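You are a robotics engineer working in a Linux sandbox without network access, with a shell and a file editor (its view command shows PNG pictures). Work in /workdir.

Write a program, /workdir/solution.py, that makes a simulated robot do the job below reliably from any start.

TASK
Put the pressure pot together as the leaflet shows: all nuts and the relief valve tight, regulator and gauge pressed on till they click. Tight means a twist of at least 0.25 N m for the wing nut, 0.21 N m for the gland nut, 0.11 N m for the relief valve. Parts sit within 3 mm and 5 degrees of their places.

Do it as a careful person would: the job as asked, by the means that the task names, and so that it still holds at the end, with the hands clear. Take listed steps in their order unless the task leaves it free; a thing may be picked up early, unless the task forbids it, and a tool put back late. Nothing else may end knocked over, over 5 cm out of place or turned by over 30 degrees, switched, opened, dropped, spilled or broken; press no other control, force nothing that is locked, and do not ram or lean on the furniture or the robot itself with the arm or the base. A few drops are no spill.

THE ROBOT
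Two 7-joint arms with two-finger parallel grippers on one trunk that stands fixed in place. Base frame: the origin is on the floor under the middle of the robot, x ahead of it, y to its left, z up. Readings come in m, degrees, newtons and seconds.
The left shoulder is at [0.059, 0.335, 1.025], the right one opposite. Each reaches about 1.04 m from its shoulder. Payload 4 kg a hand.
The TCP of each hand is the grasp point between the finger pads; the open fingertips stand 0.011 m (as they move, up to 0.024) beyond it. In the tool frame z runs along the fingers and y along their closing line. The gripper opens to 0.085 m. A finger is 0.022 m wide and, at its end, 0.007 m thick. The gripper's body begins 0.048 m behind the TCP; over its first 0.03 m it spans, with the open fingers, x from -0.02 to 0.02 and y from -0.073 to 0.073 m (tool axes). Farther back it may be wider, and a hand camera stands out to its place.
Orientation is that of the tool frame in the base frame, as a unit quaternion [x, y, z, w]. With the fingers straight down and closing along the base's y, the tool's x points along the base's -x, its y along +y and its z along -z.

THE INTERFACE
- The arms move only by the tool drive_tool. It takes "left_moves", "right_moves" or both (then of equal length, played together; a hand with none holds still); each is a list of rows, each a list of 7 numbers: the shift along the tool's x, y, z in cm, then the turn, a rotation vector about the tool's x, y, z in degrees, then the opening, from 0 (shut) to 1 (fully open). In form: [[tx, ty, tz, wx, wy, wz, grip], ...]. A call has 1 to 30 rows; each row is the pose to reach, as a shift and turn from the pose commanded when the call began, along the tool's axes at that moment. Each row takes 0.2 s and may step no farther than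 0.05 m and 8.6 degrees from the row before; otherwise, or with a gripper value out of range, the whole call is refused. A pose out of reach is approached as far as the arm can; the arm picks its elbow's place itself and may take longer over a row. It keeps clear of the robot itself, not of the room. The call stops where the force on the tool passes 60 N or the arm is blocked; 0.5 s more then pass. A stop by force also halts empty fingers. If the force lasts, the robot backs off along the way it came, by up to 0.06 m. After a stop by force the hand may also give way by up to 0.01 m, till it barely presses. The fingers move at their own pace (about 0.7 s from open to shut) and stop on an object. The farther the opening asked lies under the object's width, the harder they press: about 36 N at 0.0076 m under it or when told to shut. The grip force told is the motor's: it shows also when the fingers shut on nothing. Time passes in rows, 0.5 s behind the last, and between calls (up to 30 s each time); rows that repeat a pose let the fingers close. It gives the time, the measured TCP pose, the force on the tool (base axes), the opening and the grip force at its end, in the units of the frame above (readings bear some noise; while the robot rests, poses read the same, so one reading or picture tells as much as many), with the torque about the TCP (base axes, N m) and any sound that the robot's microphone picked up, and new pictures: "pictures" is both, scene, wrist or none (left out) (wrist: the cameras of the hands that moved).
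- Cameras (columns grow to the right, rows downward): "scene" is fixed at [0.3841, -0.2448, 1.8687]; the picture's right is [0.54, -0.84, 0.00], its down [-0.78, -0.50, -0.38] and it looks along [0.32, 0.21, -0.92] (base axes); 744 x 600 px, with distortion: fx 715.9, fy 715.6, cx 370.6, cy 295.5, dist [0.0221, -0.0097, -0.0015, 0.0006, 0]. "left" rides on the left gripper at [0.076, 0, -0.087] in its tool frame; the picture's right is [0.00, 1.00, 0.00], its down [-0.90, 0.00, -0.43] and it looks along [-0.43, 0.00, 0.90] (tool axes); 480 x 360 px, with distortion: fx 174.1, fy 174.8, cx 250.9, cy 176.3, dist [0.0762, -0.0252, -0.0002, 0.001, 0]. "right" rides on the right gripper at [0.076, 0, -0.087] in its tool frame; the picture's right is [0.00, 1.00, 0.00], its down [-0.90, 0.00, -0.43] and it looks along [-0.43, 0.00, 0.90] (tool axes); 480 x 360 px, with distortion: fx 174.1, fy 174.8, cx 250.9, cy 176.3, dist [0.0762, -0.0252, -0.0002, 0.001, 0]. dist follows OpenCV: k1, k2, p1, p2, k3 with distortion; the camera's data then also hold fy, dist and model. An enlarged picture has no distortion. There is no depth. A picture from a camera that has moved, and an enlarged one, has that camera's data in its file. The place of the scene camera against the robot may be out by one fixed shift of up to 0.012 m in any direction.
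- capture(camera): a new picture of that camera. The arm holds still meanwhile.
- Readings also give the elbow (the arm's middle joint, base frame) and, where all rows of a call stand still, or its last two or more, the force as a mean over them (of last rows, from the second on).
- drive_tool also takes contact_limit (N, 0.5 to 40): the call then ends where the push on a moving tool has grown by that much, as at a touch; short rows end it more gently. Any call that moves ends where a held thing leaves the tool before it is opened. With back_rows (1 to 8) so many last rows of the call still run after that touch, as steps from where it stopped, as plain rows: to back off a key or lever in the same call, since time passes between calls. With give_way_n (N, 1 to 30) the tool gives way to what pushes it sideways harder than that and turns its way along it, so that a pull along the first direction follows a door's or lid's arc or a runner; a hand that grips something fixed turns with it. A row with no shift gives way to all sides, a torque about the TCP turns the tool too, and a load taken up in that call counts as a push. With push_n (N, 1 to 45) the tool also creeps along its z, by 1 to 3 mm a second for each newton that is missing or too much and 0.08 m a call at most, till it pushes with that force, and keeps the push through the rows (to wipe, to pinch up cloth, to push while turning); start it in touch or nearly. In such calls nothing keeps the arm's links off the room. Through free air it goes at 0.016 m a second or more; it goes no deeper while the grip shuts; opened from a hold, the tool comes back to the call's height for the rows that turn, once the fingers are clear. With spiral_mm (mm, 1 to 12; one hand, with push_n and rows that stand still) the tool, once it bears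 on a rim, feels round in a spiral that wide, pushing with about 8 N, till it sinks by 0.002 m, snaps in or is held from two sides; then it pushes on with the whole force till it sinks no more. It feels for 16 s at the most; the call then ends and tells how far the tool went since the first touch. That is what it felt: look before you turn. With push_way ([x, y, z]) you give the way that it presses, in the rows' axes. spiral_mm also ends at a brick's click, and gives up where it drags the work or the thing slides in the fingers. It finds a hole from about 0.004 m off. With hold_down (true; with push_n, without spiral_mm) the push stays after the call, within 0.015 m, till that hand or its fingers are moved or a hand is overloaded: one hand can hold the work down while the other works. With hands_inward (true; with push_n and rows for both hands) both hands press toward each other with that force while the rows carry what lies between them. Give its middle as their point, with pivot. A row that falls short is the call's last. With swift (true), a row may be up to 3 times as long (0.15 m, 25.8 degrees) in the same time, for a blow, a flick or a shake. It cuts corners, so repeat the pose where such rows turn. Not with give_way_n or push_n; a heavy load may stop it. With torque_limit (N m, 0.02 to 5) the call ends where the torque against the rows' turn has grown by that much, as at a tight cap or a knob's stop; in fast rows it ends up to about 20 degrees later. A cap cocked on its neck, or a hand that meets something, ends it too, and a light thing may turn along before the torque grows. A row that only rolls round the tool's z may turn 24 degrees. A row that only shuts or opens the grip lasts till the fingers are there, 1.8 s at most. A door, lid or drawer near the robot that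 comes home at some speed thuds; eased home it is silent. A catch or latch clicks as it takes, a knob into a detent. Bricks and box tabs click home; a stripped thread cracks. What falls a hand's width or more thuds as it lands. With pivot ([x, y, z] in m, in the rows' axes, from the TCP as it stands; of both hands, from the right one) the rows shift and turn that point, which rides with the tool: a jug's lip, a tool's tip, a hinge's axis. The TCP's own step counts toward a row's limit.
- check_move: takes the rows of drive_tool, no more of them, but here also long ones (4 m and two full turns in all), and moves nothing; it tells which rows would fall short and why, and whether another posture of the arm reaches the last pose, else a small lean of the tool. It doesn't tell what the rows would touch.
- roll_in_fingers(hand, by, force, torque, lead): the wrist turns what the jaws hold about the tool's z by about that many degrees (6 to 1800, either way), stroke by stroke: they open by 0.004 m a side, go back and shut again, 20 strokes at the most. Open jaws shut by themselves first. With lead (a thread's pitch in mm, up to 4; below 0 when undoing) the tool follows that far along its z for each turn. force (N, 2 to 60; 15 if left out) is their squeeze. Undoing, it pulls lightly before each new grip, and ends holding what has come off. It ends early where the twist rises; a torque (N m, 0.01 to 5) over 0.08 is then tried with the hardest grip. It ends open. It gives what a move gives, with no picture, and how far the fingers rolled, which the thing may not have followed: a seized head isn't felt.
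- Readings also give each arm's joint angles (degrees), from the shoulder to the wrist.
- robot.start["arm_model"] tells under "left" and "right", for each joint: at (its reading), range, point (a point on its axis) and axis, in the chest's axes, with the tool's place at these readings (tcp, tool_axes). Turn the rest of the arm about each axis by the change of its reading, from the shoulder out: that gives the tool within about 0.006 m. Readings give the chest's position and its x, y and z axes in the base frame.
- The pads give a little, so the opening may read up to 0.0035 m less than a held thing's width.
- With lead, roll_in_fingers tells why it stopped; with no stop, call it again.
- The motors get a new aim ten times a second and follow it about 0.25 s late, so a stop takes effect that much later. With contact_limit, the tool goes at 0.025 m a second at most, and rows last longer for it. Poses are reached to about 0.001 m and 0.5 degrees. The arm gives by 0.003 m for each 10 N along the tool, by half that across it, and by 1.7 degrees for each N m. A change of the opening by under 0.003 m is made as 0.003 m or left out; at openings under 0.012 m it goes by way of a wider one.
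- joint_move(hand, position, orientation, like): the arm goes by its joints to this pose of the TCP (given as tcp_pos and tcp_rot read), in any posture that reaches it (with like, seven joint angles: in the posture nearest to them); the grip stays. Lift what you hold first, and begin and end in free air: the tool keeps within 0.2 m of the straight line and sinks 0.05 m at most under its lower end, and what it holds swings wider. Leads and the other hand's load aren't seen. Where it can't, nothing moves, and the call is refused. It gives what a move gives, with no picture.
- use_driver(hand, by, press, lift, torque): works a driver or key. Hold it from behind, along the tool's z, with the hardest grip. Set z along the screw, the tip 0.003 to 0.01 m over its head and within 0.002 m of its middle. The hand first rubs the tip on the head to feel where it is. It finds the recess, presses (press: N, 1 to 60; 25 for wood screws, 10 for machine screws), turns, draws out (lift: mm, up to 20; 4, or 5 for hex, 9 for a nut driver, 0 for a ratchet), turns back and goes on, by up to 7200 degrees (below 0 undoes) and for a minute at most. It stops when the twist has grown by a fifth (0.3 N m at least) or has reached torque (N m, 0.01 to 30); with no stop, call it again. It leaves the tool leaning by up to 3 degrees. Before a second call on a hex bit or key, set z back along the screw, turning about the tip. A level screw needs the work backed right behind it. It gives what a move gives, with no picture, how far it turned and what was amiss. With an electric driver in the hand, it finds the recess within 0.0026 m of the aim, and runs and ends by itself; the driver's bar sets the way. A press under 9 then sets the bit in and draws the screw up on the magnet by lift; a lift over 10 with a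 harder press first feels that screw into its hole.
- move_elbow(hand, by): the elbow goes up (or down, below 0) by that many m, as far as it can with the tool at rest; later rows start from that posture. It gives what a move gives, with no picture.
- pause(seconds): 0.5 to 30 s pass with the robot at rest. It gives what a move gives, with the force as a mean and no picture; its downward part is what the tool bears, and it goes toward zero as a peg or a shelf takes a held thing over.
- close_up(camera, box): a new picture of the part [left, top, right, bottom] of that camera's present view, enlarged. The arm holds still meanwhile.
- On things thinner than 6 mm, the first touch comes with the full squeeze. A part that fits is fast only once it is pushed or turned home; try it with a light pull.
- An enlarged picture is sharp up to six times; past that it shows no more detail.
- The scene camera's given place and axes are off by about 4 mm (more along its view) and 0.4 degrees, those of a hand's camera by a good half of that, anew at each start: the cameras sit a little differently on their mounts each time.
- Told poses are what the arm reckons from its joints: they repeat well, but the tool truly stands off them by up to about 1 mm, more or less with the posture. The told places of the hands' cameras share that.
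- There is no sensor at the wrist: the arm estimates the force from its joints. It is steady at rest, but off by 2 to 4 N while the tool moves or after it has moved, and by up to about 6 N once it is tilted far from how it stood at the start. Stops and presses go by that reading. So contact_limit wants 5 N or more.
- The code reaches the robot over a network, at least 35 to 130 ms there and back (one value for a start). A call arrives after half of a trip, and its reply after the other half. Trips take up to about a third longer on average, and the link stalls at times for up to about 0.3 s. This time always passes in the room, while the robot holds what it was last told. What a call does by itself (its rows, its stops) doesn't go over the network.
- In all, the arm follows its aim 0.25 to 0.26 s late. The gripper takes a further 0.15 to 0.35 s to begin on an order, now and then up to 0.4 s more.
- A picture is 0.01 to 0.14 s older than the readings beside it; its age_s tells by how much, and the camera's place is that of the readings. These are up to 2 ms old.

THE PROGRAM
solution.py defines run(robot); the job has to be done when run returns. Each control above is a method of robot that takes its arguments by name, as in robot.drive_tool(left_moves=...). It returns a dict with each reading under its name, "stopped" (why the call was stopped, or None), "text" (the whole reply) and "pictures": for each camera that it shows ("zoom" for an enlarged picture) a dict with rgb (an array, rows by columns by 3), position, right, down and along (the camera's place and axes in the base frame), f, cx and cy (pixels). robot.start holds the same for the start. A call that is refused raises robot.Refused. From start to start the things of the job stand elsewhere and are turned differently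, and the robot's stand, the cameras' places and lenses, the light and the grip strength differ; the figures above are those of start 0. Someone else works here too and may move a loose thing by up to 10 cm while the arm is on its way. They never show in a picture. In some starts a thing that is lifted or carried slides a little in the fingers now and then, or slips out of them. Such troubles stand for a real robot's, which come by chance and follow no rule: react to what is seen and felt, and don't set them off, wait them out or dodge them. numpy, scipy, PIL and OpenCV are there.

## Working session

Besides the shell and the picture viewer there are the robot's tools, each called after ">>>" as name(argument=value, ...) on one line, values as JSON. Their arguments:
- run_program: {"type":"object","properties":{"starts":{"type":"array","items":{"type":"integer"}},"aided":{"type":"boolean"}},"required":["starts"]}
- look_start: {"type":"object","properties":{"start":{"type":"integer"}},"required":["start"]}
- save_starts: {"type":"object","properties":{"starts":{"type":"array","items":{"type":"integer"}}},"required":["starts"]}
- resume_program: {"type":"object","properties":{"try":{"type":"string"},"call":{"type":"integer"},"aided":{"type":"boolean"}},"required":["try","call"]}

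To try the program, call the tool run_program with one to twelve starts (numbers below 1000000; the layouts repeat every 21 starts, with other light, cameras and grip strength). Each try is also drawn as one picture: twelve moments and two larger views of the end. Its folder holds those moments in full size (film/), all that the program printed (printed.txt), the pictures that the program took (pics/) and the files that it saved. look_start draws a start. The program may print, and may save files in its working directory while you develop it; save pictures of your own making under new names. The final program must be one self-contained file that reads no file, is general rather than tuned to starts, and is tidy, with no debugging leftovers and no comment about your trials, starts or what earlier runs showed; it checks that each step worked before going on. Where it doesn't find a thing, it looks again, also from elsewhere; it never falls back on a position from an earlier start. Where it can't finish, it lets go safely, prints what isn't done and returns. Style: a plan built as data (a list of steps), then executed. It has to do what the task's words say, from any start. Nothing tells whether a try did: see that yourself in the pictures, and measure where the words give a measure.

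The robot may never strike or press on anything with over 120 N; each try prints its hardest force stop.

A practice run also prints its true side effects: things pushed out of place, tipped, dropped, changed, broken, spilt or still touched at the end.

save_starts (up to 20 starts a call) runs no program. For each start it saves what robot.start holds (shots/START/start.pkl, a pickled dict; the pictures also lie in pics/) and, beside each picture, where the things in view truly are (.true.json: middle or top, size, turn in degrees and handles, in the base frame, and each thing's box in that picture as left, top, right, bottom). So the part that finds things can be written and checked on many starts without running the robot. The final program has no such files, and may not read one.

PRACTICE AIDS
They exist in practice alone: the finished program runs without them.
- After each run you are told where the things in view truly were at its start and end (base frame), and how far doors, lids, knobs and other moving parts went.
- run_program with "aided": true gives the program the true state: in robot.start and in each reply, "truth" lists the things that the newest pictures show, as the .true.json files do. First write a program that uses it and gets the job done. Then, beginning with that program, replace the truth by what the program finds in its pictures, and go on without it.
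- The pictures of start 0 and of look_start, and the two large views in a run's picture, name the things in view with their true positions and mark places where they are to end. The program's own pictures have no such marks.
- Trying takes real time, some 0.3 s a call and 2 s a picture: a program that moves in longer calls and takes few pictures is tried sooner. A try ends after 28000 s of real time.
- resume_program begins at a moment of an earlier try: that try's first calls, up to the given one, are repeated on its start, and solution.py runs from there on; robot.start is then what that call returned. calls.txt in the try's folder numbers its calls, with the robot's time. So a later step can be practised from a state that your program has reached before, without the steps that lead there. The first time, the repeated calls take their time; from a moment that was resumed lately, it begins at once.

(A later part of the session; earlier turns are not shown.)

```bash
cd /workdir; cat src/30_vision*
```

```text
# ---------------------------------------------------------------- finding parts in pictures

def place_of_camera(picture):
    u, _, vt = np.linalg.svd(np.array([picture[k] for k in ("right", "down", "along")]))
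    return Pose(picture["position"], (u @ vt).T)


class View:
    """A picture from a camera at the place `told`, which `mount` corrects (shift, turn; own axes).
    `hidden(points, eye)` tells which points something covers."""

    def __init__(self, picture, told, mount, hidden):
        self.told = told
        self.remount(mount)
        self.f = np.array([picture["f"], picture.get("fy", picture["f"])])
        self.centre = np.array([picture["cx"], picture["cy"]])
        self.dist = picture.get("dist")
        self.hidden = hidden
        self.rgb = picture["rgb"]
        r, g, b = np.moveaxis(self.rgb.astype(np.float32), 2, 0)
        self.cues = [np.log(r + g + b + 40) / 2, (r - g) / (r + g + 30), (b - r) / (b + r + 30), (g - b) / (g + b + 30)]
        self.size = np.array(r.shape[::-1])

    def pictures_of(self, cue):
        return [self.cues[0], self.cues[1], self.cues[3]] if cue == ANY[0] else [self.cues[int(cue)]]

    def remount(self, mount):
        self.mount = mount
        self.camera = self.told @ Pose(mount[:3], Rotation.from_rotvec(mount[3:]).as_matrix())
        self.eye = self.camera.p

    def project(self, points):
        q = (points - self.eye) @ self.camera.R
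        xy = q[..., :2] / np.maximum(q[..., 2:], 1e-3)
        if self.dist is not None:
            k1, k2, p1, p2, _ = self.dist
            x, y = xy[..., 0], xy[..., 1]
            rr = np.minimum(x * x + y * y, 3.5)
            radial = 1 + k1 * rr + k2 * rr * rr
            xy = np.stack([x * radial + 2 * p1 * x * y + p2 * (rr + 2 * x * x),
                           y * radial + p1 * (rr + 2 * y * y) + 2 * p2 * x * y], -1)
        return xy * self.f + self.centre

    def shows(self, points, margin=3):
        uv = self.project(points)
        return np.all((uv > margin) & (uv < self.size - 1 - margin), -1)

    def pixel(self, point):
        """The width of a pixel at that point."""
        return float((point - self.eye) @ self.camera.R[:, 2] / self.f[0])


def behind(solids, points, eye, slack):
    """Which points are covered by upright cylinders, grown by `slack`."""
    x, y, r, z0, z1 = solids.T[:, :, None]
    ray = eye - points
    rise = np.where(np.abs(ray[:, 2]) < 1e-9, 1e-9, ray[:, 2])
    a, b = (z0 - slack - points[:, 2]) / rise, (z1 + slack - points[:, 2]) / rise
    first, last = np.maximum(np.minimum(a, b), 0), np.minimum(np.maximum(a, b), 1)
    dx, dy = points[:, 0] - x, points[:, 1] - y
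    t = np.clip(-(dx * ray[:, 0] + dy * ray[:, 1]) / (ray[:, 0] ** 2 + ray[:, 1] ** 2 + 1e-12), first, last)
    return np.any((first < last) & (np.hypot(dx + t * ray[:, 0], dy + t * ray[:, 1]) < r + slack), 0)


def facing(edges, solids, eye):
    """Those edges that a part shows to an eye, both in the part's own frame."""
    toward_eye = np.sum(unit(eye - edges[:, :3]) * edges[:, 6:9], 1)
    edges = edges[(edges[:, 11] == ALL) | (edges[:, 11] * toward_eye > 0)]
    return edges[~behind(solids, edges[:, :3], eye, -0.7 * MM)]


def all_edges(shape, eye):
    rows = [shape.body] + ([] if shape.marks is None else [shape.marks])
    for x, y, r, z0, z1, look in shape.flanks:
        sight = (eye / MM - [x, y, 0]) * [1, 1, 0]
        for s in (1, -1) if flat(sight) > 2 * r else ():
            out = toward(heading(sight) + s * np.degrees(np.arccos(r / flat(sight))))
            rows.append(line(out * r + [x, y, z0], out * r + [x, y, z1], out, look, n=int(4 + (z1 - z0) / 3)))
    return np.vstack(rows)


def seen_edges(view, shape, pose):
    """The edges of a part at that pose that lie in the picture and aren't covered."""
    eye = pose.inverse()(view.eye)
    edges = facing(all_edges(shape, eye), shape.solids, eye)
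    points = pose(edges[:, :3])
    return edges[view.shows(points) & ~view.hidden(points, view.eye)]


def steps_across(view, edges, pose, reach):
    """How sharply each edge's cue steps, up to `reach` pixels to both sides of where it should lie.
    Gives the pixels, their normals, the offsets tried and the steps (edges by offsets)."""
    uv = view.project(pose(edges[:, :3]))
    along = unit(view.project(pose(edges[:, :3] + 1e-4 * edges[:, 3:6])) - uv)
    normal = along[:, ::-1] * [1, -1]
    normal *= np.sign(np.sum(normal * (view.project(pose(edges[:, :3] + 1e-4 * edges[:, 6:9])) - uv), 1))[:, None]
    offsets = np.arange(-np.ceil(reach) - 3, np.ceil(reach) + 3.1, 0.5)
    at = uv[:, None, None] + offsets[:, None, None] * normal[:, None, None] \
        + np.array([-1.5, 0, 1.5])[:, None] * along[:, None, None]
    step = np.zeros((len(edges), len(offsets)))
    for cue in np.unique(edges[:, 9]):
        own = edges[:, 9] == cue
        profiles = [map_coordinates(picture, [at[own, ..., 1], at[own, ..., 0]], order=1, mode="nearest").mean(2)
                    for picture in view.pictures_of(cue)]
        steps = -2 * gaussian_filter1d(np.array(profiles), 1.5, axis=2, order=1)
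        step[own] = np.linalg.norm(steps, axis=0) if cue == ANY[0] else steps[0] * edges[own, 10:11]
    return uv, normal, offsets[5:-5], step[:, 5:-5]


FAINT = 0.012        # the step per pixel of a cue below which an edge hardly counts


def scan(view, shape, middle, radius, count=1):
    """The likeliest places of an upright part within `radius` of `middle`, as (score, position)."""
    step = max(view.pixel(middle + UP * shape.height), radius / 150, shape.radius / 60)
    edges = facing(shape.plain.body, shape.solids, view.eye - middle)
    n, rim = int(np.ceil(radius / step)), int(shape.radius / step) + 3
    span = np.arange(-n - rim, n + rim + 1) * step
    ground = np.stack([*np.meshgrid(span, span), np.zeros((len(span),) * 2)], -1) + middle
    blur = max(0.6, 0.5 * step / view.pixel(middle))
    total, shown = np.zeros((2, 2 * n + 1, 2 * n + 1), np.float32)
    for z, cue in {(e[2], e[9]) for e in edges}:
        level = ground + UP * z
        uv = view.project(level).astype(np.float32)
        coarse = level[::4, ::4]
        covered = view.hidden(coarse.reshape(-1, 3), view.eye).reshape(coarse.shape[:2])
        valid = view.shows(level) & ~np.kron(covered, np.ones((4, 4), bool))[:len(span), :len(span)]
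        plans = [cv2.remap(cv2.GaussianBlur(picture, (0, 0), blur), uv[..., 0], uv[..., 1], cv2.INTER_LINEAR,
                           borderMode=cv2.BORDER_REPLICATE) for picture in view.pictures_of(cue)]
        gx, gy = (np.array([cv2.Sobel(plan, -1, *way) / -8 for plan in plans]) for way in ((1, 0), (0, 1)))
        weight = valid / (np.sum(gx * gx + gy * gy, 0) + FAINT ** 2)
        if cue == ANY[0]:
            a, b = np.sum(gx * gx - gy * gy, 0) * weight, np.sum(2 * gx * gy, 0) * weight
        else:
            a, b = gx[0] * np.sqrt(weight), gy[0] * np.sqrt(weight)
        for x, y, _, _, _, _, nx, ny, _, _, sign, _ in edges[(edges[:, 2] == z) & (edges[:, 9] == cue)].tolist():
            col, row = round(x / step) + rim, round(y / step) + rim
            window = np.s_[row:row + 2 * n + 1, col:col + 2 * n + 1]
            if sign:
                match = a[window] * nx + b[window] * ny
                total += match * np.abs(match) * sign
            else:
                total += a[window] * (nx * nx - ny * ny) + b[window] * (2 * nx * ny)
            shown += valid[window]
    score = total / np.maximum(shown, 0.45 * max(len(edges), 1))
    found = []
    for _ in range(count):
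        row, col = np.unravel_index(np.argmax(score), score.shape)
        found.append((float(score[row, col]), ground[row + rim, col + rim].copy()))
        cv2.circle(score, (int(col), int(row)), int(shape.radius / step), -1, -1)
    return found


def find_yaw(view, shape, position, about=0.0, within=180.0, slack=1.5):
    """How an upright part at that place is turned."""
    if shape.marks is None:
        return about
    marks = Shape(shape.marks, shape.solids / MM)
    reach = np.hypot(*shape.marks[:, :2].T).max()
    best, within = (-1.0, about), min(within, shape.period / 2)
    for yaw in np.arange(about - within, about + within, np.clip(np.degrees(1.5 * view.pixel(position) / reach), 1, 3)):
        pose = Pose.upright(position, yaw)
        edges = seen_edges(view, marks, pose)
        if len(edges) > 3:
            _, _, offsets, step = steps_across(view, edges, pose, slack)
            step = np.maximum((step * np.exp(-0.25 * (offsets / slack) ** 2)).max(1), 0)
            best = max(best, (float(np.sum(step / (step + 3 * FAINT)) / (len(edges) + 5)), yaw))
    return best[1]


@dataclass
class Sighting:
    pose: Pose
    quality: float       # the share of the expected edges that lie where they should


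def edge_misses(view, edges, pose, reach, axes):
    """For each edge: how far (pixels) the picture has it off; how that changes as the part moves
    along and about `axes` and the camera on its mount; how clear it is; and a pixel's width."""
    points = pose(edges[:, :3])
    pixel = view.pixel(points.mean(0))
    pixels = max(2.0, reach / pixel)
    uv, normal, offsets, step = steps_across(view, edges, pose, pixels)
    crest = (step[:, 1:-1] >= step[:, :-2]) & (step[:, 1:-1] > step[:, 2:])
    i = 1 + np.argmax(step[:, 1:-1] * crest * np.exp(-0.5 * (offsets[1:-1] / pixels) ** 2), 1)
    k = np.arange(len(i))
    a, b, c = step[k, i - 1], step[k, i], step[k, i + 1]
    miss = offsets[i] + 0.25 * np.clip((a - c) / np.minimum(a - 2 * b + c, -1e-9), -1, 1)
    b = np.maximum(b, 0) * crest[k, i - 1]
    pull = np.stack([np.sum((view.project(points + 1e-6 * e) - uv) * normal, 1) / 1e-6 for e in np.eye(3)], 1)
    slopes = np.hstack([pull @ axes, np.cross(points - pose.p, pull) @ axes,
                        -pull @ view.camera.R, -np.cross(points - view.eye, pull) @ view.camera.R])
    return miss, slopes, b * b / (b * b + FAINT ** 2), np.full(len(b), pixel)


def fit(views, shape, pose, play, axes=np.eye(3), reach=3 * MM, mount_play=None):
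    """Refines a pose on the part's edges. `play` tells how far it may be off along and about
    `axes` (m and radians; 0 holds it). With `mount_play` it refines the views' mount as well."""
    play = np.r_[play, mount_play or np.zeros(6)]
    x, now, mount0 = np.zeros(12), pose, views[0].mount
    for share in (1, 0.7, 0.45, 0.3, 0.15, 0.1):
        seen = [(view, seen_edges(view, shape, now)) for view in views]
        count = sum(len(edges) for _, edges in seen)
        if count < 15:
            return Sighting(pose, 0.0)
        miss, slopes, clear, pixel = map(np.concatenate, zip(*(
            edge_misses(view, edges, now, share * reach, axes) for view, edges in seen if len(edges))))
        spread = np.maximum(0.7, max(0.15 * MM, 0.3 * share * reach) / pixel)
        slopes, left = slopes * play, miss
        for _ in range(4):
            weight = 0.16 * clear / (spread ** 2 + left ** 2)
            stiffness = slopes.T @ (slopes * weight[:, None]) + np.eye(12)
            dx = np.linalg.solve(stiffness, slopes.T @ (weight * miss) - x)
            left = miss - slopes @ dx
        x = x + dx
        shift, swing, mount = np.split(x * play, (3, 6))
        now = Pose(pose.p + axes @ shift, Rotation.from_rotvec(axes @ swing).as_matrix() @ pose.R)
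        for view in views if mount_play else []:
            view.remount(mount0 + mount)
    return Sighting(now, float(np.sum(clear * np.exp(-0.125 * (left / np.minimum(spread, 1.2)) ** 2)) / max(count, 30)))
```

```bash
cd /workdir; cat src/40_hand* src/50_plan* src/60_bench*
```

```text
# ---------------------------------------------------------------- the hands

SHOULDERS = {"left": np.array([0.059, 0.335, 1.025]), "right": np.array([0.059, -0.335, 1.025])}
WRIST, ARM = 0.3095, 0.733            # from the TCP back to the wrist; from the shoulder to the wrist at most
FULL = 0.085
POINTING_DOWN = np.diag([-1.0, 1.0, -1.0])
AROUND = np.array([toward(a) for a in range(0, 360, 30)])
CAMERA = Pose((0.076, 0, -0.087), [[0, -0.902, -0.431], [1, 0, 0], [0, -0.431, 0.902]])


def tool_axes(yaw, lean=0.0):
    """Fingers down, the camera trailing the heading `yaw`; with `lean` they point ahead along it."""
    return turn(UP, yaw) @ turn((0, 1, 0), -lean) @ POINTING_DOWN


def tip_length(gap):
    """How far the fingertips stand beyond the TCP."""
    return np.sqrt(0.0568 ** 2 - (gap / 2 - 0.00535) ** 2) - 0.032


def hand_boxes(gap):
    """The hand as boxes (low corner, high corner) in the tool's frame."""
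    g, t = gap / 2 / MM, tip_length(gap) / MM
    wide = 66 + g / 4.5
    side = [(-11, g, t - 38, 11, g + 7.5, t), (-11, g, t - 40, 11, g + 14, t - 6),
            (-15, g, t - 56, 15, g + 31, t - 40), (-19, 0, t - 72, 19, (g + 31 + wide) / 2, t - 56),
            (-20, 0, -95, 20, wide, t - 72)]
    boxes = side + [(x0, -y1, z0, x1, -y0, z1) for x0, y0, z0, x1, y1, z1 in side]
    boxes += [(-38, -38, -260, 38, 38, -99), (-55, -17, -122, -30, 17, -82), (64, -15, -117, 99, 15, -82),
              (35, -47, -175, 80, 47, -130)]
    return np.array(boxes).reshape(-1, 2, 3) * MM


@lru_cache
def hand_points(gap):
    """Points all over the hand, in the tool's frame."""
    points = []
    for low, high in hand_boxes(gap):
        pitch = 0.007 if high[2] > -0.09 else 0.016
        grid = np.stack(np.meshgrid(*[np.linspace(a, b, 2 + int((b - a) / pitch)) for a, b in zip(low, high)]), -1)
        grid = grid.reshape(-1, 3)
        points.append(grid[np.any(np.isclose(grid, low) | np.isclose(grid, high), 1)])
    return np.vstack(points)


def behind_boxes(boxes, points, eye):
    ray = eye - points
    ray = np.where(np.abs(ray) < 1e-9, 1e-9, ray)
    a, b = (boxes[:, None, 0] - points) / ray, (boxes[:, None, 1] - points) / ray
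    return np.any(np.maximum(np.minimum(a, b).max(2), 0) < np.minimum(np.maximum(a, b).min(2), 1), 0)


def reach_left(side, tool):
    """How much farther the arm could stretch at this pose."""
    return ARM - np.linalg.norm(tool((0, 0, -WRIST)) - SHOULDERS[side])


def swing_and_twist(R):
    """Splits tool axes into a lean (rotation vector) and the heading before it."""
    axis = np.cross(-UP, R[:, 2])
    swing = unit(axis) * np.arctan2(np.linalg.norm(axis), -R[2, 2])
    return swing, heading(-(Rotation.from_rotvec(-swing).as_matrix() @ R)[:, 0])


def bearing(side, point):
    return heading(point - SHOULDERS[side])


def spin(side, tool):
    """The wrist's roll, 0 to 360. Its last joint ends near 0, where the camera faces the shoulder."""
    return (swing_and_twist(tool.R)[1] - bearing(side, tool((0, 0, -WRIST)))) % 360


def spin_left(side, tool):
    """How far the wrist could roll on, the shorter way, in degrees."""
    return 152 - abs(spin(side, tool) - 180)


def outline(shape, pose, margin=0.0):
    """Points round a part, for a picture to take in."""
    return pose(np.vstack([AROUND * (r + margin) + [x, y, z] for x, y, r, z0, z1 in shape.solids for z in (z0, z1)]))


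class Trouble(Exception):
    """A step didn't go as it should."""


@dataclass
class Load:
    part: "Part"
    pose: Pose           # in the tool's frame
    gap: float           # of the fingers as they took it
    origin: Pose = None  # where it stood
    quality: float = 0   # of its last sighting in the fingers


class Hand:
    def __init__(self, robot, side):
        self.robot, self.side = robot, side
        self.reply = robot.start
        self.opening = FULL
        self.aim, self.landings = self.pose, 3      # where the present command brings the tool
        self.at_rest, self.landed = True, False
        self.lens = robot.start["pictures"][side]
        self.camera = self.pose.inverse() @ place_of_camera(self.lens)
        self.mount = np.zeros(6)
        self.load = None

    def read(self, name):
        return np.array(self.reply[f"{self.side}_{name}"])

    @property
    def pose(self):
        return Pose(self.read("tcp_pos"), Rotation.from_quat(self.read("tcp_rot")).as_matrix())

    @property
    def gap(self):
        return float(self.read("finger_gap"))

    @property
    def heard_click(self):
        return bool(re.search(r"heard:.*(snap|click)", self.reply["text"]))

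    @property
    def lost_load(self):
        return self.load is not None and self.gap < self.opening + 0.8 * MM

    def drive(self, poses, held=False, **options):
        """One call through these poses of the tool; True if nothing stopped it. A tool that is `held`
        by the work stands off its command, so its readings then say nothing about that."""
        rows = [[*(100 * step.p), *Rotation.from_matrix(step.R).as_rotvec(degrees=True), self.opening / FULL]
                for step in (self.aim.inverse() @ pose for pose in poses)]
        try:
            self.reply = self.robot.drive_tool(**{f"{self.side}_moves": np.array(rows).tolist()}, **options)
        except self.robot.Refused as refusal:
            raise Trouble(f"a move was refused: {refusal}") from refusal
        going = not self.reply["stopped"]
        self.at_rest, self.landed = False, going and not held
        self.aim, self.landings = (poses[-1], self.landings) if going else (self.pose, 0)
        if self.landed and self.astray:
            self.rest()
        return going

    @property
    def astray(self):
        off = self.aim.inverse() @ self.pose
        return np.linalg.norm(off.p) > 1.6 * MM or Rotation.from_matrix(off.R).magnitude() > 0.012

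    def rest(self):
        """Lets the arm come to rest, and learns from where it lands what its command amounts to."""
        if not self.at_rest:
            self.reply, self.at_rest = self.robot.pause(seconds=0.5), True
            if self.landed:
                self.landings = 1 if self.astray else min(self.landings + 1, 4)
                off = self.aim.inverse() @ self.pose
                self.aim @= Pose(off.p / self.landings,
                                 Rotation.from_rotvec(Rotation.from_matrix(off.R).as_rotvec() / self.landings).as_matrix())

    def path(self, goal, pace):
        """Poses on the straight way to `goal`, rolling the way round that the wrist allows."""
        start = self.aim
        (swing0, yaw0), (swing1, yaw1) = swing_and_twist(start.R), swing_and_twist(goal.R)
        spin0 = 180 + self.read("joint angles")[6] * (1 if self.side == "right" else -1)
        spin0 += wrap(spin(self.side, start) - spin0)
        roll = wrap(yaw1 - yaw0)
        if abs(roll) > 12:
            roll += 360 * round((spin(self.side, goal) - spin0 - roll) / 360)
        angle = abs(roll) + np.degrees(np.linalg.norm(swing1 - swing0))
        rows = max(np.linalg.norm(goal.p - start.p) / pace, angle / 8)
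        t = np.linspace(0, 1, int(np.ceil(max(rows, 1))) + 1)[1:]
        if rows > 2:
            t = np.r_[t[0] / 3, t[:-1], 1 - t[0] / 3, 1]
        return [Pose(start.p + s * (goal.p - start.p),
                     Rotation.from_rotvec(swing0 + s * (swing1 - swing0)).as_matrix() @ tool_axes(yaw0 + s * roll))
                for s in t]

    def move(self, goal, pace=0.035, **options):
        """Goes straight to `goal`, `pace` m a row; True if nothing stopped it."""
        poses = self.path(goal, pace)
        return all(self.drive(poses[i:i + 21], **options) for i in range(0, len(poses), 21))

    def shift(self, by, **options):
        return self.move(self.aim.shifted(by), **options)

    def set_fingers(self, opening):
        self.opening = min(opening, FULL)
        self.drive([self.aim], held=True)

    def touch(self, goal, force=7):
        """Feels its way to `goal`, and eases off where something holds it up."""
        if self.drive(self.path(goal, 0.035), held=True, contact_limit=force) and self.pose.p[2] > goal.p[2] + 1.5 * MM:
            self.drive([goal.at_height(self.pose.p[2] - 0.5 * MM)], held=True)

    def twist(self, degrees, pitch=0.0, pace=8.0, **options):
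        """Turns clockwise about the load's upright axis, sinking along a thread of that pitch."""
        axis = (self.aim @ self.load.pose).p
        rows = int(np.ceil(abs(degrees) / pace))
        poses = [Pose.upright(axis - UP * pitch * angle / 360, -angle) @ self.aim.shifted(-axis)
                 for angle in np.linspace(0, degrees, rows + 1)[1:]]
        return self.drive(poses, held=True, **options)

    def cover(self, with_load):
        """A test for what the fingers and their load now hide."""
        back, load = self.pose.inverse(), self.load if with_load else None
        boxes = hand_boxes(self.gap)[:10] + np.array([-1, 1])[:, None] * 1.2 * MM

        def hidden(points, eye):
            points, eye = back(points), back(eye)
            covered = behind_boxes(boxes, points, eye)
            if load:
                inside = load.pose.inverse()
                covered |= behind(load.part.shape.solids, inside(points), inside(eye), 1.5 * MM)
            return covered
        return hidden

    def look(self, points, others, past_load=True):
        """An enlarged picture that takes in these points. `others` tests for what other things hide."""
        self.rest()
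        camera, fingers = self.pose @ self.camera, self.cover(past_load)
        q = camera.inverse()(points)
        size = np.array(self.lens["rgb"].shape[1::-1])
        uv = np.clip(q[:, :2] / np.maximum(q[:, 2:], 0.01) * self.lens["f"] + [self.lens["cx"], self.lens["cy"]], 0, size)
        half = size / 2 * np.clip(np.max((np.ptp(uv, axis=0) + 12) / size), 1 / 6, 0.98)
        middle = np.clip((uv.min(0) + uv.max(0)) / 2, half, size - half)
        box = [int(round(c)) for c in (*(middle - half), *(middle + half))]
        picture = self.robot.close_up(camera=self.side, box=box)["pictures"]["zoom"]
        return View(picture, camera, self.mount, lambda at, eye: fingers(at, eye) | others(at, eye))

# ---------------------------------------------------------------- the plan

@dataclass(frozen=True)
class Grip:
    """How a part is taken. Lengths are in mm."""
    width: float                 # between the pads
    tips: float                  # the fingertips' height above the part's underside
    room: float = 5              # beside each pad on the way down
    squeeze: float = 99          # how far under its width the fingers are told to go
    wall: float = 0              # the radius of the wall, for a ring or a cup that is taken by it
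    yaws: tuple = None           # the tool's headings on the part that suit; any if None
    leans: tuple = (0, 10, 20, 30, 40, 50)


@dataclass(frozen=True)
class Thread:
    pitch: float                 # mm
    stroke: float                # degrees
    swing: float                 # mm: how wide the fingers open to go back
    winged: bool = False         # once it is tight, wings force the fingers apart; else the fingers slip on it


@dataclass(frozen=True)
class Step:
    """One part to fit. Lengths are in mm in the pot's frame, heights those of the part's underside."""
    kind: str
    way: str                     # the Job method that fits it
    at: tuple                    # where it sits
    mouth: float                 # the height at which it meets what guides it
    short: float = 0             # how far above its seat it is let go, or comes to rest by itself
    keyed: bool = False          # whether it has to face as the pot does
    thread: Thread = None


GRIPS = {
    "liner": Grip(3, 84, room=12, wall=60),
    "gasket": Grip(10.5, -1, room=7, squeeze=4, wall=71),
    "lid": Grip(26, 8),
    "washer": Grip(22, -1.5, squeeze=4),
    "wing nut": Grip(17, 3.5, yaws=(90, 270), leans=(0,)),
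    "tube": Grip(12, 130, room=7),
    "gland nut": Grip(31, 4, leans=(0,)),
    "valve": Grip(20, 12, leans=(0,)),
    "regulator": Grip(30, 22, yaws=(90, 270)),
    "gauge": Grip(41, 22, yaws=(90, 270)),
}
WING_THREAD = Thread(pitch=1.25, stroke=180, swing=46, winged=True)
GLAND_THREAD = Thread(pitch=1.5, stroke=180, swing=38)
VALVE_THREAD = Thread(pitch=1.5, stroke=90, swing=26)
TWIST = 0.38                     # N m: ends a stroke; more than any thread needs, less than turns the pot

PLAN = [
    Step("liner", "drop_in", (0, 0, 5), mouth=102, short=14),
    Step("gasket", "drop_in", (0, 0, 100), mouth=104, short=2.8),
    Step("lid", "set_down", (0, 0, LID_SEAT), mouth=125.5, keyed=True),
    *[Step("washer", "drop_in", (*at, 110), mouth=125.5, short=2.5) for at in STUDS],
    *[Step("wing nut", "screw_on", (*at, 113.6), mouth=125.5, short=8.6, thread=WING_THREAD) for at in STUDS],
    Step("tube", "set_down", (0, 0, 16), mouth=138),
    Step("gland nut", "screw_on", (0, 0, 131), mouth=168, short=4.6, thread=GLAND_THREAD),
    Step("valve", "screw_on", (*VALVE_PORT, 118), mouth=127.5, short=6, thread=VALVE_THREAD),
    Step("gauge", "press_on", (*GAUGE_PORT, 118), mouth=131, short=2, keyed=True),
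    Step("regulator", "press_on", (*REGULATOR_PORT, 118), mouth=131, short=2, keyed=True),
]


# ---------------------------------------------------------------- what stands on the bench

FRONT = 0.495                                        # the bench's edge
LEVELS = {"pot": (0,), "closed pot": (0,), "liner": (0,), "lid": (0,), "gasket": (12, 0), "washer": (16, 8, 0)}
ON_BOARD = (8, 0)                                    # mm over the bench at which the parts can rest


@dataclass(eq=False)
class Part:
    kind: str
    pose: Pose = None            # where it was last seen
    seat: Pose = None            # where it sits in the pot's frame, once it is fitted

    @property
    def shape(self):
        return SHAPES[self.kind]

    @property
    def big(self):
        return self.shape.radius > 0.05

    @property
    def levels(self):
        return BENCH + np.array(LEVELS.get(self.kind, ON_BOARD)) * MM


def cylinders(shape, pose):
    """Upright cylinders (x, y, r, z0, z1) that hold a part at that pose."""
    x, y, r, z0, z1 = shape.solids.T
    low, high = pose(np.column_stack([x, y, z0])), pose(np.column_stack([x, y, z1]))
    rim = r * np.sin(np.radians(pose.tilt))
    return np.column_stack([(low + high)[:, :2] / 2, r + np.hypot(*(high - low)[:, :2].T) / 2,
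                            np.minimum(low[:, 2], high[:, 2]) - rim, np.maximum(low[:, 2], high[:, 2]) + rim])


def clearance(points, obstacles):
    """The least distance from these points to upright cylinders; below 0 inside."""
    middle = points.mean(0)
    near = np.hypot(*(obstacles[:, :2] - middle[:2]).T) - obstacles[:, 2] < np.ptp(points[:, :2], axis=0).max() + 0.03
    if not near.any():
        return 0.03
    x, y, r, z0, z1 = obstacles[near].T[:, :, None]
    side = np.hypot(points[:, 0] - x, points[:, 1] - y) - r
    ends = np.maximum(z0 - points[:, 2], points[:, 2] - z1)
    return float(min(0.03, np.where((side > 0) & (ends > 0), np.hypot(side, ends), np.maximum(side, ends)).min()))


def grasp_on(grip, yaw, lean, side=1):
    """The tool's pose in the frame of a part that it grips."""
    R = tool_axes(yaw, lean)
    depth = 7.0 if lean else 2.0                     # of the pad's point that comes to lie on the part's axis
    height = grip.tips + 11 * np.sin(np.radians(abs(lean))) + depth * np.cos(np.radians(lean))
    return Pose((UP * height + R[:, 1] * side * grip.wall) * MM - R[:, 2] * (tip_length(grip.width * MM) - depth * MM), R)


class Bench:
    """Where the things are, and where the hands have room among them."""

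    def __init__(self):
        self.pot = Part("pot")
        self.parts = [Part(step.kind) for step in PLAN]
        self.stands = np.zeros((0, 5))

    def place_of(self, part):
        return self.pot.pose @ part.seat if part.seat else part.pose

    def solids(self, *but):
        """All things but these, as upright cylinders."""
        things = [part for part in [self.pot] + self.parts if part not in but and self.place_of(part)]
        return np.vstack([np.zeros((0, 5))] + [cylinders(part.shape, self.place_of(part)) for part in things])

    def obstacles(self, but=None):
        """Everything but one part, as cylinders that reach down to the bench."""
        return np.vstack([self.stands, self.solids(but)]) * [1, 1, 1, 0, 1]

    def cover(self, *but):
        """A test for what all things but these hide."""
        solids = self.solids(*but)
        return lambda points, eye: behind(solids, points + 2.5 * MM * unit(eye - points), eye, 0.5 * MM)

    def viewer(self, part):
        """A test for the share of a part that shows to the camera of a tool."""
        hidden = self.cover(part)
        points = part.pose(AROUND * part.shape.radius + UP * part.shape.height / 2)
        return lambda tool: 1 - hidden(points, (tool @ CAMERA).p).mean()

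    def room_round(self, points, but):
        """How far these points keep from the other things on their way down."""
        obstacles = self.obstacles(but)
        return clearance(points, obstacles[obstacles[:, 4] > points[:, 2].min() + 0.5 * MM])

    def room_for(self, tool, gap, but):
        return self.room_round(tool(hand_points(gap)), but)

    def safe_height(self, start, goal, load=None):
        """The TCP's height at which the hand and its load clear all things between two poses."""
        below, around = 0.03, 0.105
        if load:
            shape = load.part.shape
            below = max(below, *(end.p[2] - cylinders(shape, end @ load.pose)[:, 3].min() for end in (start, goal)))
            around = max(around, flat(goal.R @ load.pose.p) + shape.radius + 0.02)
        things = self.obstacles(load and load.part)
        way = start.p[:2] + np.linspace(0, 1, 20)[:, None] * (goal.p - start.p)[:2]
        near = np.linalg.norm(way[:, None] - things[:, :2], axis=2).min(0) < things[:, 2] + around
        return max([BENCH + 0.045, *things[near, 4]]) + below + 0.018

    def spot_margin(self, spot, wanted):
        """How well the pot would stand there: in reach of upright hands, and clear of the other things."""
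        pot = Pose(spot, self.pot.pose.R)
        way = self.pot.pose.p + np.linspace(0.25, 1, 7)[:, None] * (spot - self.pot.pose.p)
        margins = [spot[0] - FRONT - 0.06]
        for step, part in zip(PLAN, self.parts):
            if not part.seat and part.pose:
                room = part.shape.radius + (0.095 if part.shape.height > 0.08 else 0.07)
                room = max(room, 0.118 if step.thread or part is wanted else 0.1)
                margins.append(np.hypot(*(way - part.pose.p)[:, :2].T).min() - room)
            if not part.seat and part.pose and step.thread:
                tools = [Pose(p, POINTING_DOWN) for p in (pot(np.array([*step.at[:2], step.mouth + 50]) * MM), part.pose.p + UP * 0.15)]
                margins.append(max(min(reach_left(side, tool) for tool in tools) for side in SHOULDERS))
        return min(margins)

    def best_spot(self, wanted=None):
        """The place for the pot that leaves most to spare, above all round a `wanted` part."""
        spots = [np.array([x, y, BENCH]) for x in np.arange(FRONT + 0.06, 0.66, 0.005) for y in np.arange(-0.12, 0.12, 0.004)]
        return max(spots, key=lambda spot: min(self.spot_margin(spot, wanted), 0.02) - 0.05 * abs(spot[1]) + 0.01 * spot[0])

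    def best_seat(self, step, side, load):
        """The pose at its seat (in the pot's frame) that suits the hand best, and the room that leaves."""
        grip, thread, options = GRIPS[step.kind], step.thread, []
        half = thread.stroke / 2 if thread else 0
        gap = (thread.swing if thread else grip.width + 7) * MM
        for yaw in (0,) if step.keyed else range(0, 360, 15):
            seat = Pose.upright(np.array(step.at) * MM, yaw)
            tool = self.pot.pose @ seat @ load.pose.inverse()
            high = tool.shifted(UP * (step.mouth - step.at[2] + 30) * MM)
            margin = min(reach_left(side, high), (spin_left(side, tool) - half) * MM)
            if margin > 0:
                low = tool.shifted(UP * (0 if thread else step.short) * MM)
                margin = min(margin, *(self.room_for(low.turned(turn(UP, a)), gap, load.part)
                                       for a in np.linspace(-half, half, 1 + int(half / 15))))
            options.append((min(margin, 0.006) - 1e-5 * abs(spin(side, tool) - 180), margin, seat.turned(turn(UP, half))))
        return max(options, key=lambda option: option[0])[1:]

    def best_grasp(self, step, part, failed):
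        """The room left by the best way to take and fit a part, that hand, and its pose on the part.
        It shuns the tool axes that `failed`."""
        grip, shows, options = GRIPS[step.kind], self.viewer(part), []
        leans = sorted({sign * lean for lean in grip.leans for sign in (1, -1)})
        for side, yaw, lean, wall in product(SHOULDERS, grip.yaws or range(0, 360, 15), leans, (1, -1) if grip.wall else (1,)):
            load = Load(part, grasp_on(grip, yaw, lean, wall).inverse(), grip.width * MM)
            tool = part.pose @ load.pose.inverse()
            high = tool.at_height(self.safe_height(tool.at_height(0).shifted(self.pot.pose.p - tool.p), tool, load))
            reach = min(reach_left(side, high), reach_left(side, tool))
            if reach > 0.002 and spin_left(side, tool) > 0:
                cost = abs(lean) + 0.3 * max(lean, 0) + 0.03 * abs(spin(side, tool) - 180) - 100 * min(reach, 0.02) \
                    + 60 * flat(part.pose.p - SHOULDERS[side]) - 25 * shows(tool) \
                    + 25 * sum(int(abs(along) > 0.85) + int(along > 0.85) for along in (R[:, 1] @ tool.R[:, 1] for R in failed))
                options.append((cost, side, load))
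        best = (-1.0, None, None)
        for _, side, load in sorted(options, key=lambda option: option[0]):
            grasp = load.pose.inverse()
            margin = self.room_for(part.pose @ grasp, (grip.width + 2 * grip.room) * MM, part)
            if margin > best[0]:
                margin = min(margin, self.best_seat(step, side, load)[0])
            if margin > best[0] + 0.5 * MM:
                best = margin, side, grasp
            if margin > (0.5 if step.thread else 4) * MM:
                break
        top = outline(part.shape, part.pose.shifted(UP * 0.05))
        return min(best[0], self.room_round(top, part)), *best[1:]
```

```bash
cd /workdir; sed -n 1,290p src/70_job.py
```

```text
# ---------------------------------------------------------------- moving about and looking

CLEAR = 0.42             # the quality from which a sighting is believed


class Lost(Trouble):
    """A thing isn't where it was."""

    def __init__(self, part):
        super().__init__(f"the {part.kind} isn't where it was")
        self.part = part


class Crew:
    """The two hands over the bench."""

    def __init__(self, robot):
        self.hands = {side: Hand(robot, side) for side in SHOULDERS}
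        self.bench = Bench()
        self.pot = self.bench.pot
        self.doubts = []                             # (kind, position) of what a closer look didn't bear out

    def travel(self, hand, goal, pace=0.04):
        """Up, across and down to `goal`."""
        z = self.bench.safe_height(hand.aim, goal, hand.load)
        stations = [end.at_height(z) for end in (hand.aim, goal) if end.p[2] < z - 3 * MM]
        for station in stations + [goal]:
            if not hand.move(station, pace):
                raise Trouble("the hand was stopped on its way")

    def park(self, hand):
        rest = Pose((0.36, np.copysign(0.43, SHOULDERS[hand.side][1]), 1.03), tool_axes(180))
        if flat(hand.aim.p - rest.p) > 0.02:
            self.travel(hand, rest.at_height(max(rest.p[2], self.bench.safe_height(hand.aim, rest, hand.load))))

    def take_turn(self, hand):
        """Brings the other hand out of the way."""
        for other in self.hands.values():
            if other is not hand:
                self.park(other)

    def free_hand(self, point):
        return min(self.hands.values(), key=lambda hand: (hand.load is not None, flat(point - SHOULDERS[hand.side])))

    def look(self, hand, points, *subjects):
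        """An enlarged picture of these things."""
        return hand.look(points, self.bench.cover(*subjects))

    def sight(self, hand, part, radius, swing=180):
        """Finds a standing part within `radius` and `swing` degrees of how it stood. Gives the picture."""
        shape = part.shape
        view = self.look(hand, outline(shape, part.pose, radius), part)
        score, position = scan(view, shape, part.pose.p, radius)[0]
        guess = Pose.upright(position, find_yaw(view, shape, position, part.pose.yaw, swing))
        seen = fit([view], shape, guess, (0.02, 0.02, 0.004, 0, 0, 0.1))
        if score < 0.3 or seen.quality < CLEAR:
            raise Lost(part)
        if part is self.pot:
            seen = fit([view], shape, seen.pose.at_height(BENCH), (0.02, 0.02, 0, 0, 0, 0.1))
        part.pose = seen.pose
        return view

    def hover(self, hand, point, height, lean=0.0):
        """Puts the hand over a point, its camera on the far side."""
        R = tool_axes(bearing(hand.side, point) + 180, -lean)
        self.travel(hand, Pose(point + UP * height - R[:, 0] * 0.02, R))

    # ------------------------------------------------------------ searching

    def candidates(self, hand, parts, middle, radius):
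        """Where parts like these may stand within a square: (score, kind, pose, the camera's place)."""
        kinds = {part.kind: part for part in parts}.values()
        corners = np.array([(x, y, 0) for x in (1, -1) for y in (1, -1)])
        reach = radius + max(part.shape.radius for part in kinds)
        view = self.look(hand, np.vstack([middle + corners * reach + UP * z for z in (0, 0.06)]), *parts)
        found = []
        for part in kinds:
            level = middle + UP * (max(part.levels[0], BENCH + 0.008 * (not part.big)) - BENCH)
            spots = [spot for corner in corners
                     for spot in scan(view, part.shape, level + corner * radius / 2, radius / 2 + 2 * MM, count=3)]
            for score, position in sorted(spots, key=lambda spot: -spot[0])[:8]:
                if score > 0.35:
                    yaw = find_yaw(view, part.shape, position) if part.big else 0
                    shape = part.shape if part.big else part.shape.plain
                    seen = fit([view], shape, Pose.upright(position, yaw), (0.005, 0.005, 0.004, 0, 0, 0.1))
                    found.append((score * seen.quality, part.kind, seen.pose, view.eye))
        return found

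    def assign(self, found, parts):
        """Gives the parts the best places that no other thing explains. Gives those left without."""
        def trust(candidate):
            score, kind, pose, _ = candidate
            return score * 0.55 ** sum(kind == k and flat(pose.p - p) < 0.01 for k, p in self.doubts)
        missing = list(parts)
        for _, kind, pose, eye in sorted((c for c in found if trust(c) > 0.3), key=trust, reverse=True):
            part = next((part for part in missing if part.kind == kind), None)
            if part:
                top = pose.p + UP * part.shape.height
                beyond = eye + (top - eye) * (eye[2] - BENCH) / (eye[2] - top[2])
                if not behind(self.bench.solids(*missing), beyond[None], eye, 3 * MM)[0]:
                    part.pose = pose
                    missing.remove(part)
        return missing

    def raise_camera(self, hand, eye):
        """Puts a hand's camera there, looking straight down."""
        R = tool_axes(180, -25.5)
        hand.opening = FULL
        self.travel(hand, Pose(eye - R @ CAMERA.p, R), pace=0.045)

    def survey(self, parts, ahead, aside):
        """Looks over the whole bench from one pair of places."""
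        found = []
        big, small = [part for part in parts if part.big], [part for part in parts if not part.big]
        for hand in self.hands.values():
            if hand.load is None:
                way = np.sign(SHOULDERS[hand.side][1])
                self.raise_camera(hand, np.array([ahead, way * aside, BENCH + 0.43]))
                if big:
                    found += self.candidates(hand, big, np.array([0.75, way * 0.24, BENCH]), 0.29)
                for x, y in product((0.615, 0.865), (0.14, 0.42)) if small else ():
                    found += self.candidates(hand, small, np.array([x, way * y, BENCH]), 0.14)
        return found

    def search(self, parts):
        """Finds loose parts: first near their last place, then all over the bench from several sides."""
        missing = parts
        if parts[0].pose:
            last = parts[0].pose.at_height(BENCH).p
            hand = self.free_hand(last)
            self.take_turn(hand)
            self.raise_camera(hand, np.array([np.clip(last[0] - 0.1, 0.5, 0.7), last[1], BENCH + 0.38]))
            missing = self.assign(self.candidates(hand, missing, last, 0.125), missing)
        for ahead, aside in ((0.55, 0.24), (0.66, 0.36), (0.5, 0.16)):
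            if missing:
                for hand in self.hands.values():
                    if hand.load or abs(hand.aim.p[1]) < 0.15 or hand.aim.p[1] * SHOULDERS[hand.side][1] < 0:
                        self.park(hand)
                missing = self.assign(self.survey(missing, ahead, aside), missing)
        if missing:
            raise Trouble("can't find the " + ", ".join(part.kind for part in missing))

    def measure_pot(self, hand):
        self.take_turn(hand)
        hand.opening = FULL
        self.hover(hand, self.pot.pose.p, 0.24, lean=10 + 120 * max(flat(self.pot.pose.p - SHOULDERS[hand.side]) - 0.62, 0))
        self.sight(hand, self.pot, 0.025)

    def calibrate(self, hand):
        """Finds how the hand's camera really sits, from views of the pot all round."""
        self.take_turn(hand)
        shape, views = self.pot.shape, []
        hand.opening = FULL
        for roll, height in ((180, 0.08), (275, 0.032), (180, 0.032), (85, 0.032)):
            tool = Pose(self.pot.pose.p + UP * (shape.height + height), tool_axes(bearing(hand.side, self.pot.pose.p) + roll))
            if views:
                hand.move(tool)
                views.append(self.look(hand, outline(shape, self.pot.pose, 0.005), self.pot))
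            else:
                self.travel(hand, tool)
                views.append(self.sight(hand, self.pot, 0.015, 20))
        seen = fit(views, shape, self.pot.pose, (0.02, 0.02, 0, 0, 0, 0.1), reach=8 * MM, mount_play=(0.003,) * 3 + (0.005,) * 3)
        if seen.quality < 0.55:
            raise Lost(self.pot)
        hand.mount, self.pot.pose = views[0].mount, seen.pose

    def check_load(self, hand):
        """Measures how the part lies in the fingers."""
        load, shape = hand.load, hand.load.part.shape
        view = hand.look(outline(shape, hand.pose @ load.pose, 0.008), self.bench.cover(), past_load=False)
        if hand.lost_load:
            raise Trouble(f"the {load.part.kind} slipped out of the fingers")
        tool = hand.pose
        was = tool @ load.pose

        def best(guesses, play, **options):
            return max((fit([view], shape, guess, play, tool.R, **options) for guess in guesses), key=lambda seen: seen.quality)
        asides = (0,) if load.quality else (0, 1.2, -1.2)
        seen = best([was.shifted(tool.R[:, 1] * y * MM) for y in asides], (0.001, 0.002, 0.0001, 0.003, 0.003, 0.01))
        if load.quality and seen.quality > 0.7 * load.quality and np.linalg.norm(seen.pose.p - was.p) < 0.6 * MM:
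            return
        if load.quality or seen.quality < 0.55:
            slid = best([Pose(tool.p, turn(tool.R[:, 1], swing)) @ was.shifted(-tool.p - UP * slide)
                         for slide in (0, 0.004, 0.008) for swing in (0, 7, -7, 15, -15)],
                        (0.001, 0.001, 0.004, 0.02, 0.1, 0.02), reach=4 * MM)
            seen = slid if slid.quality > seen.quality + 0.02 else seen
        if seen.quality < CLEAR:
            raise Trouble(f"the {load.part.kind} can't be made out in the fingers")
        load.pose, load.quality = tool.inverse() @ seen.pose, seen.quality


# ---------------------------------------------------------------- doing it

class Job(Crew):
    def prepare(self):
        """Finds everything, brings the pot into reach and calibrates the cameras on it."""
        self.search([self.pot] + self.bench.parts)
        self.bench.stands = np.array([[*part.pose.p[:2], 0.035, 0, BENCH + 0.045]
                                      for part in self.bench.parts if part.kind == "tube"])
        self.persist(self.draw_pot)
        self.calibrate_all()

    def calibrate_all(self):
        for hand in sorted(self.hands.values(), key=lambda hand: flat(hand.aim.p - self.pot.pose.p)):
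            self.persist(lambda: self.calibrate(hand))

    def persist(self, action, attempts=6):
        """Does an action, putting things right and trying again if it goes wrong."""
        trouble = None
        for _ in range(attempts):
            try:
                if trouble:
                    self.recover(trouble)
                return action()
            except Trouble as new:
                print(f"trouble: {new}")
                trouble = new
        raise trouble

    def recover(self, trouble):
        lost = [trouble.part] if isinstance(trouble, Lost) else []
        for hand in self.hands.values():
            if hand.lost_load:
                part = hand.load.part
                part.pose, hand.load = Pose.upright((hand.pose @ hand.load.pose).at_height(BENCH).p), None
                lost.append(part)
            elif hand.load and not lost:
                self.put_back(hand)
        for part in lost:
            last = part.pose
            self.search([part])
            if flat(part.pose.p - last.p) < 0.004:
                self.doubts.append((part.kind, last.p))
            if part is self.pot:
                self.draw_pot()

    def put_back(self, hand):
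        """Sets the load down where it was taken."""
        load = hand.load
        self.travel(hand, load.origin.shifted(UP * 0.06) @ load.pose.inverse())
        load.part.pose = self.lower(hand, load.origin, 0.04, 0, 3 * MM)
        hand.load = None
        hand.set_fingers(load.gap + 0.012)

    def clear_hands(self):
        """Sets down what the hands still hold, and takes them away from the work."""
        for hand in sorted(self.hands.values(), key=lambda hand: hand.aim.p[2]):
            with suppress(Trouble):
                if hand.load and not hand.lost_load:
                    self.put_back(hand)
            with suppress(Trouble):
                if hand.load and not hand.lost_load:
                    hand.touch(hand.aim.at_height(BENCH + 0.025))
                    hand.set_fingers(hand.gap + 0.012)
                hand.load = None
                self.park(hand)

    def draw_pot(self, wanted=None):
        """Slides the pot to where the hands can work on it."""
        hand = self.free_hand(self.pot.pose.p + (0, -0.03, 0))
        self.measure_pot(hand)
        spot = self.bench.best_spot(wanted)
        for _ in range(3):
            if self.bench.spot_margin(self.pot.pose.p, wanted) > min(self.bench.spot_margin(spot, wanted) - 2.5 * MM, 0.012):
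                return
            (self.slide_open_pot if self.pot.kind == "pot" else self.slide_closed_pot)(hand, spot - self.pot.pose.p)
            self.pot.pose = self.pot.pose.shifted(spot - self.pot.pose.p)
            self.measure_pot(hand)

    def slide_open_pot(self, hand, by):
        """Tows it with two fingers behind its near wall."""
        way, tools = unit(by), []
        for lean, turned in product((0, 10, 20, 30), (0, 180)):
            R = turn(np.cross(unit((self.pot.pose.p - SHOULDERS[hand.side]) * [1, 1, 0]), UP), lean) @ tool_axes(heading(by) + turned)
            tools.append(Pose(self.pot.pose.p + UP * 0.086 + way * 0.028 - R[:, 2] * 0.02, R))
        tool = max(tools, key=lambda tool: min(reach_left(hand.side, tool.shifted(UP * 0.07)), 0.004, spin_left(hand.side, tool) * MM))
        hand.opening = 0.05
        self.travel(hand, tool.shifted(UP * 0.05))
        self.sight_again(hand)
        if not hand.move(tool, contact_limit=10):
            raise Lost(self.pot)
        hand.shift(by + way * 0.018, pace=0.008)
        hand.shift(way * -0.015)

    def sight_again(self, hand):
        """Makes sure that the pot hasn't been moved."""
        before = self.pot.pose
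        self.sight(hand, self.pot, 0.012, 20)
        if flat(self.pot.pose.p - before.p) > 0.008:
```

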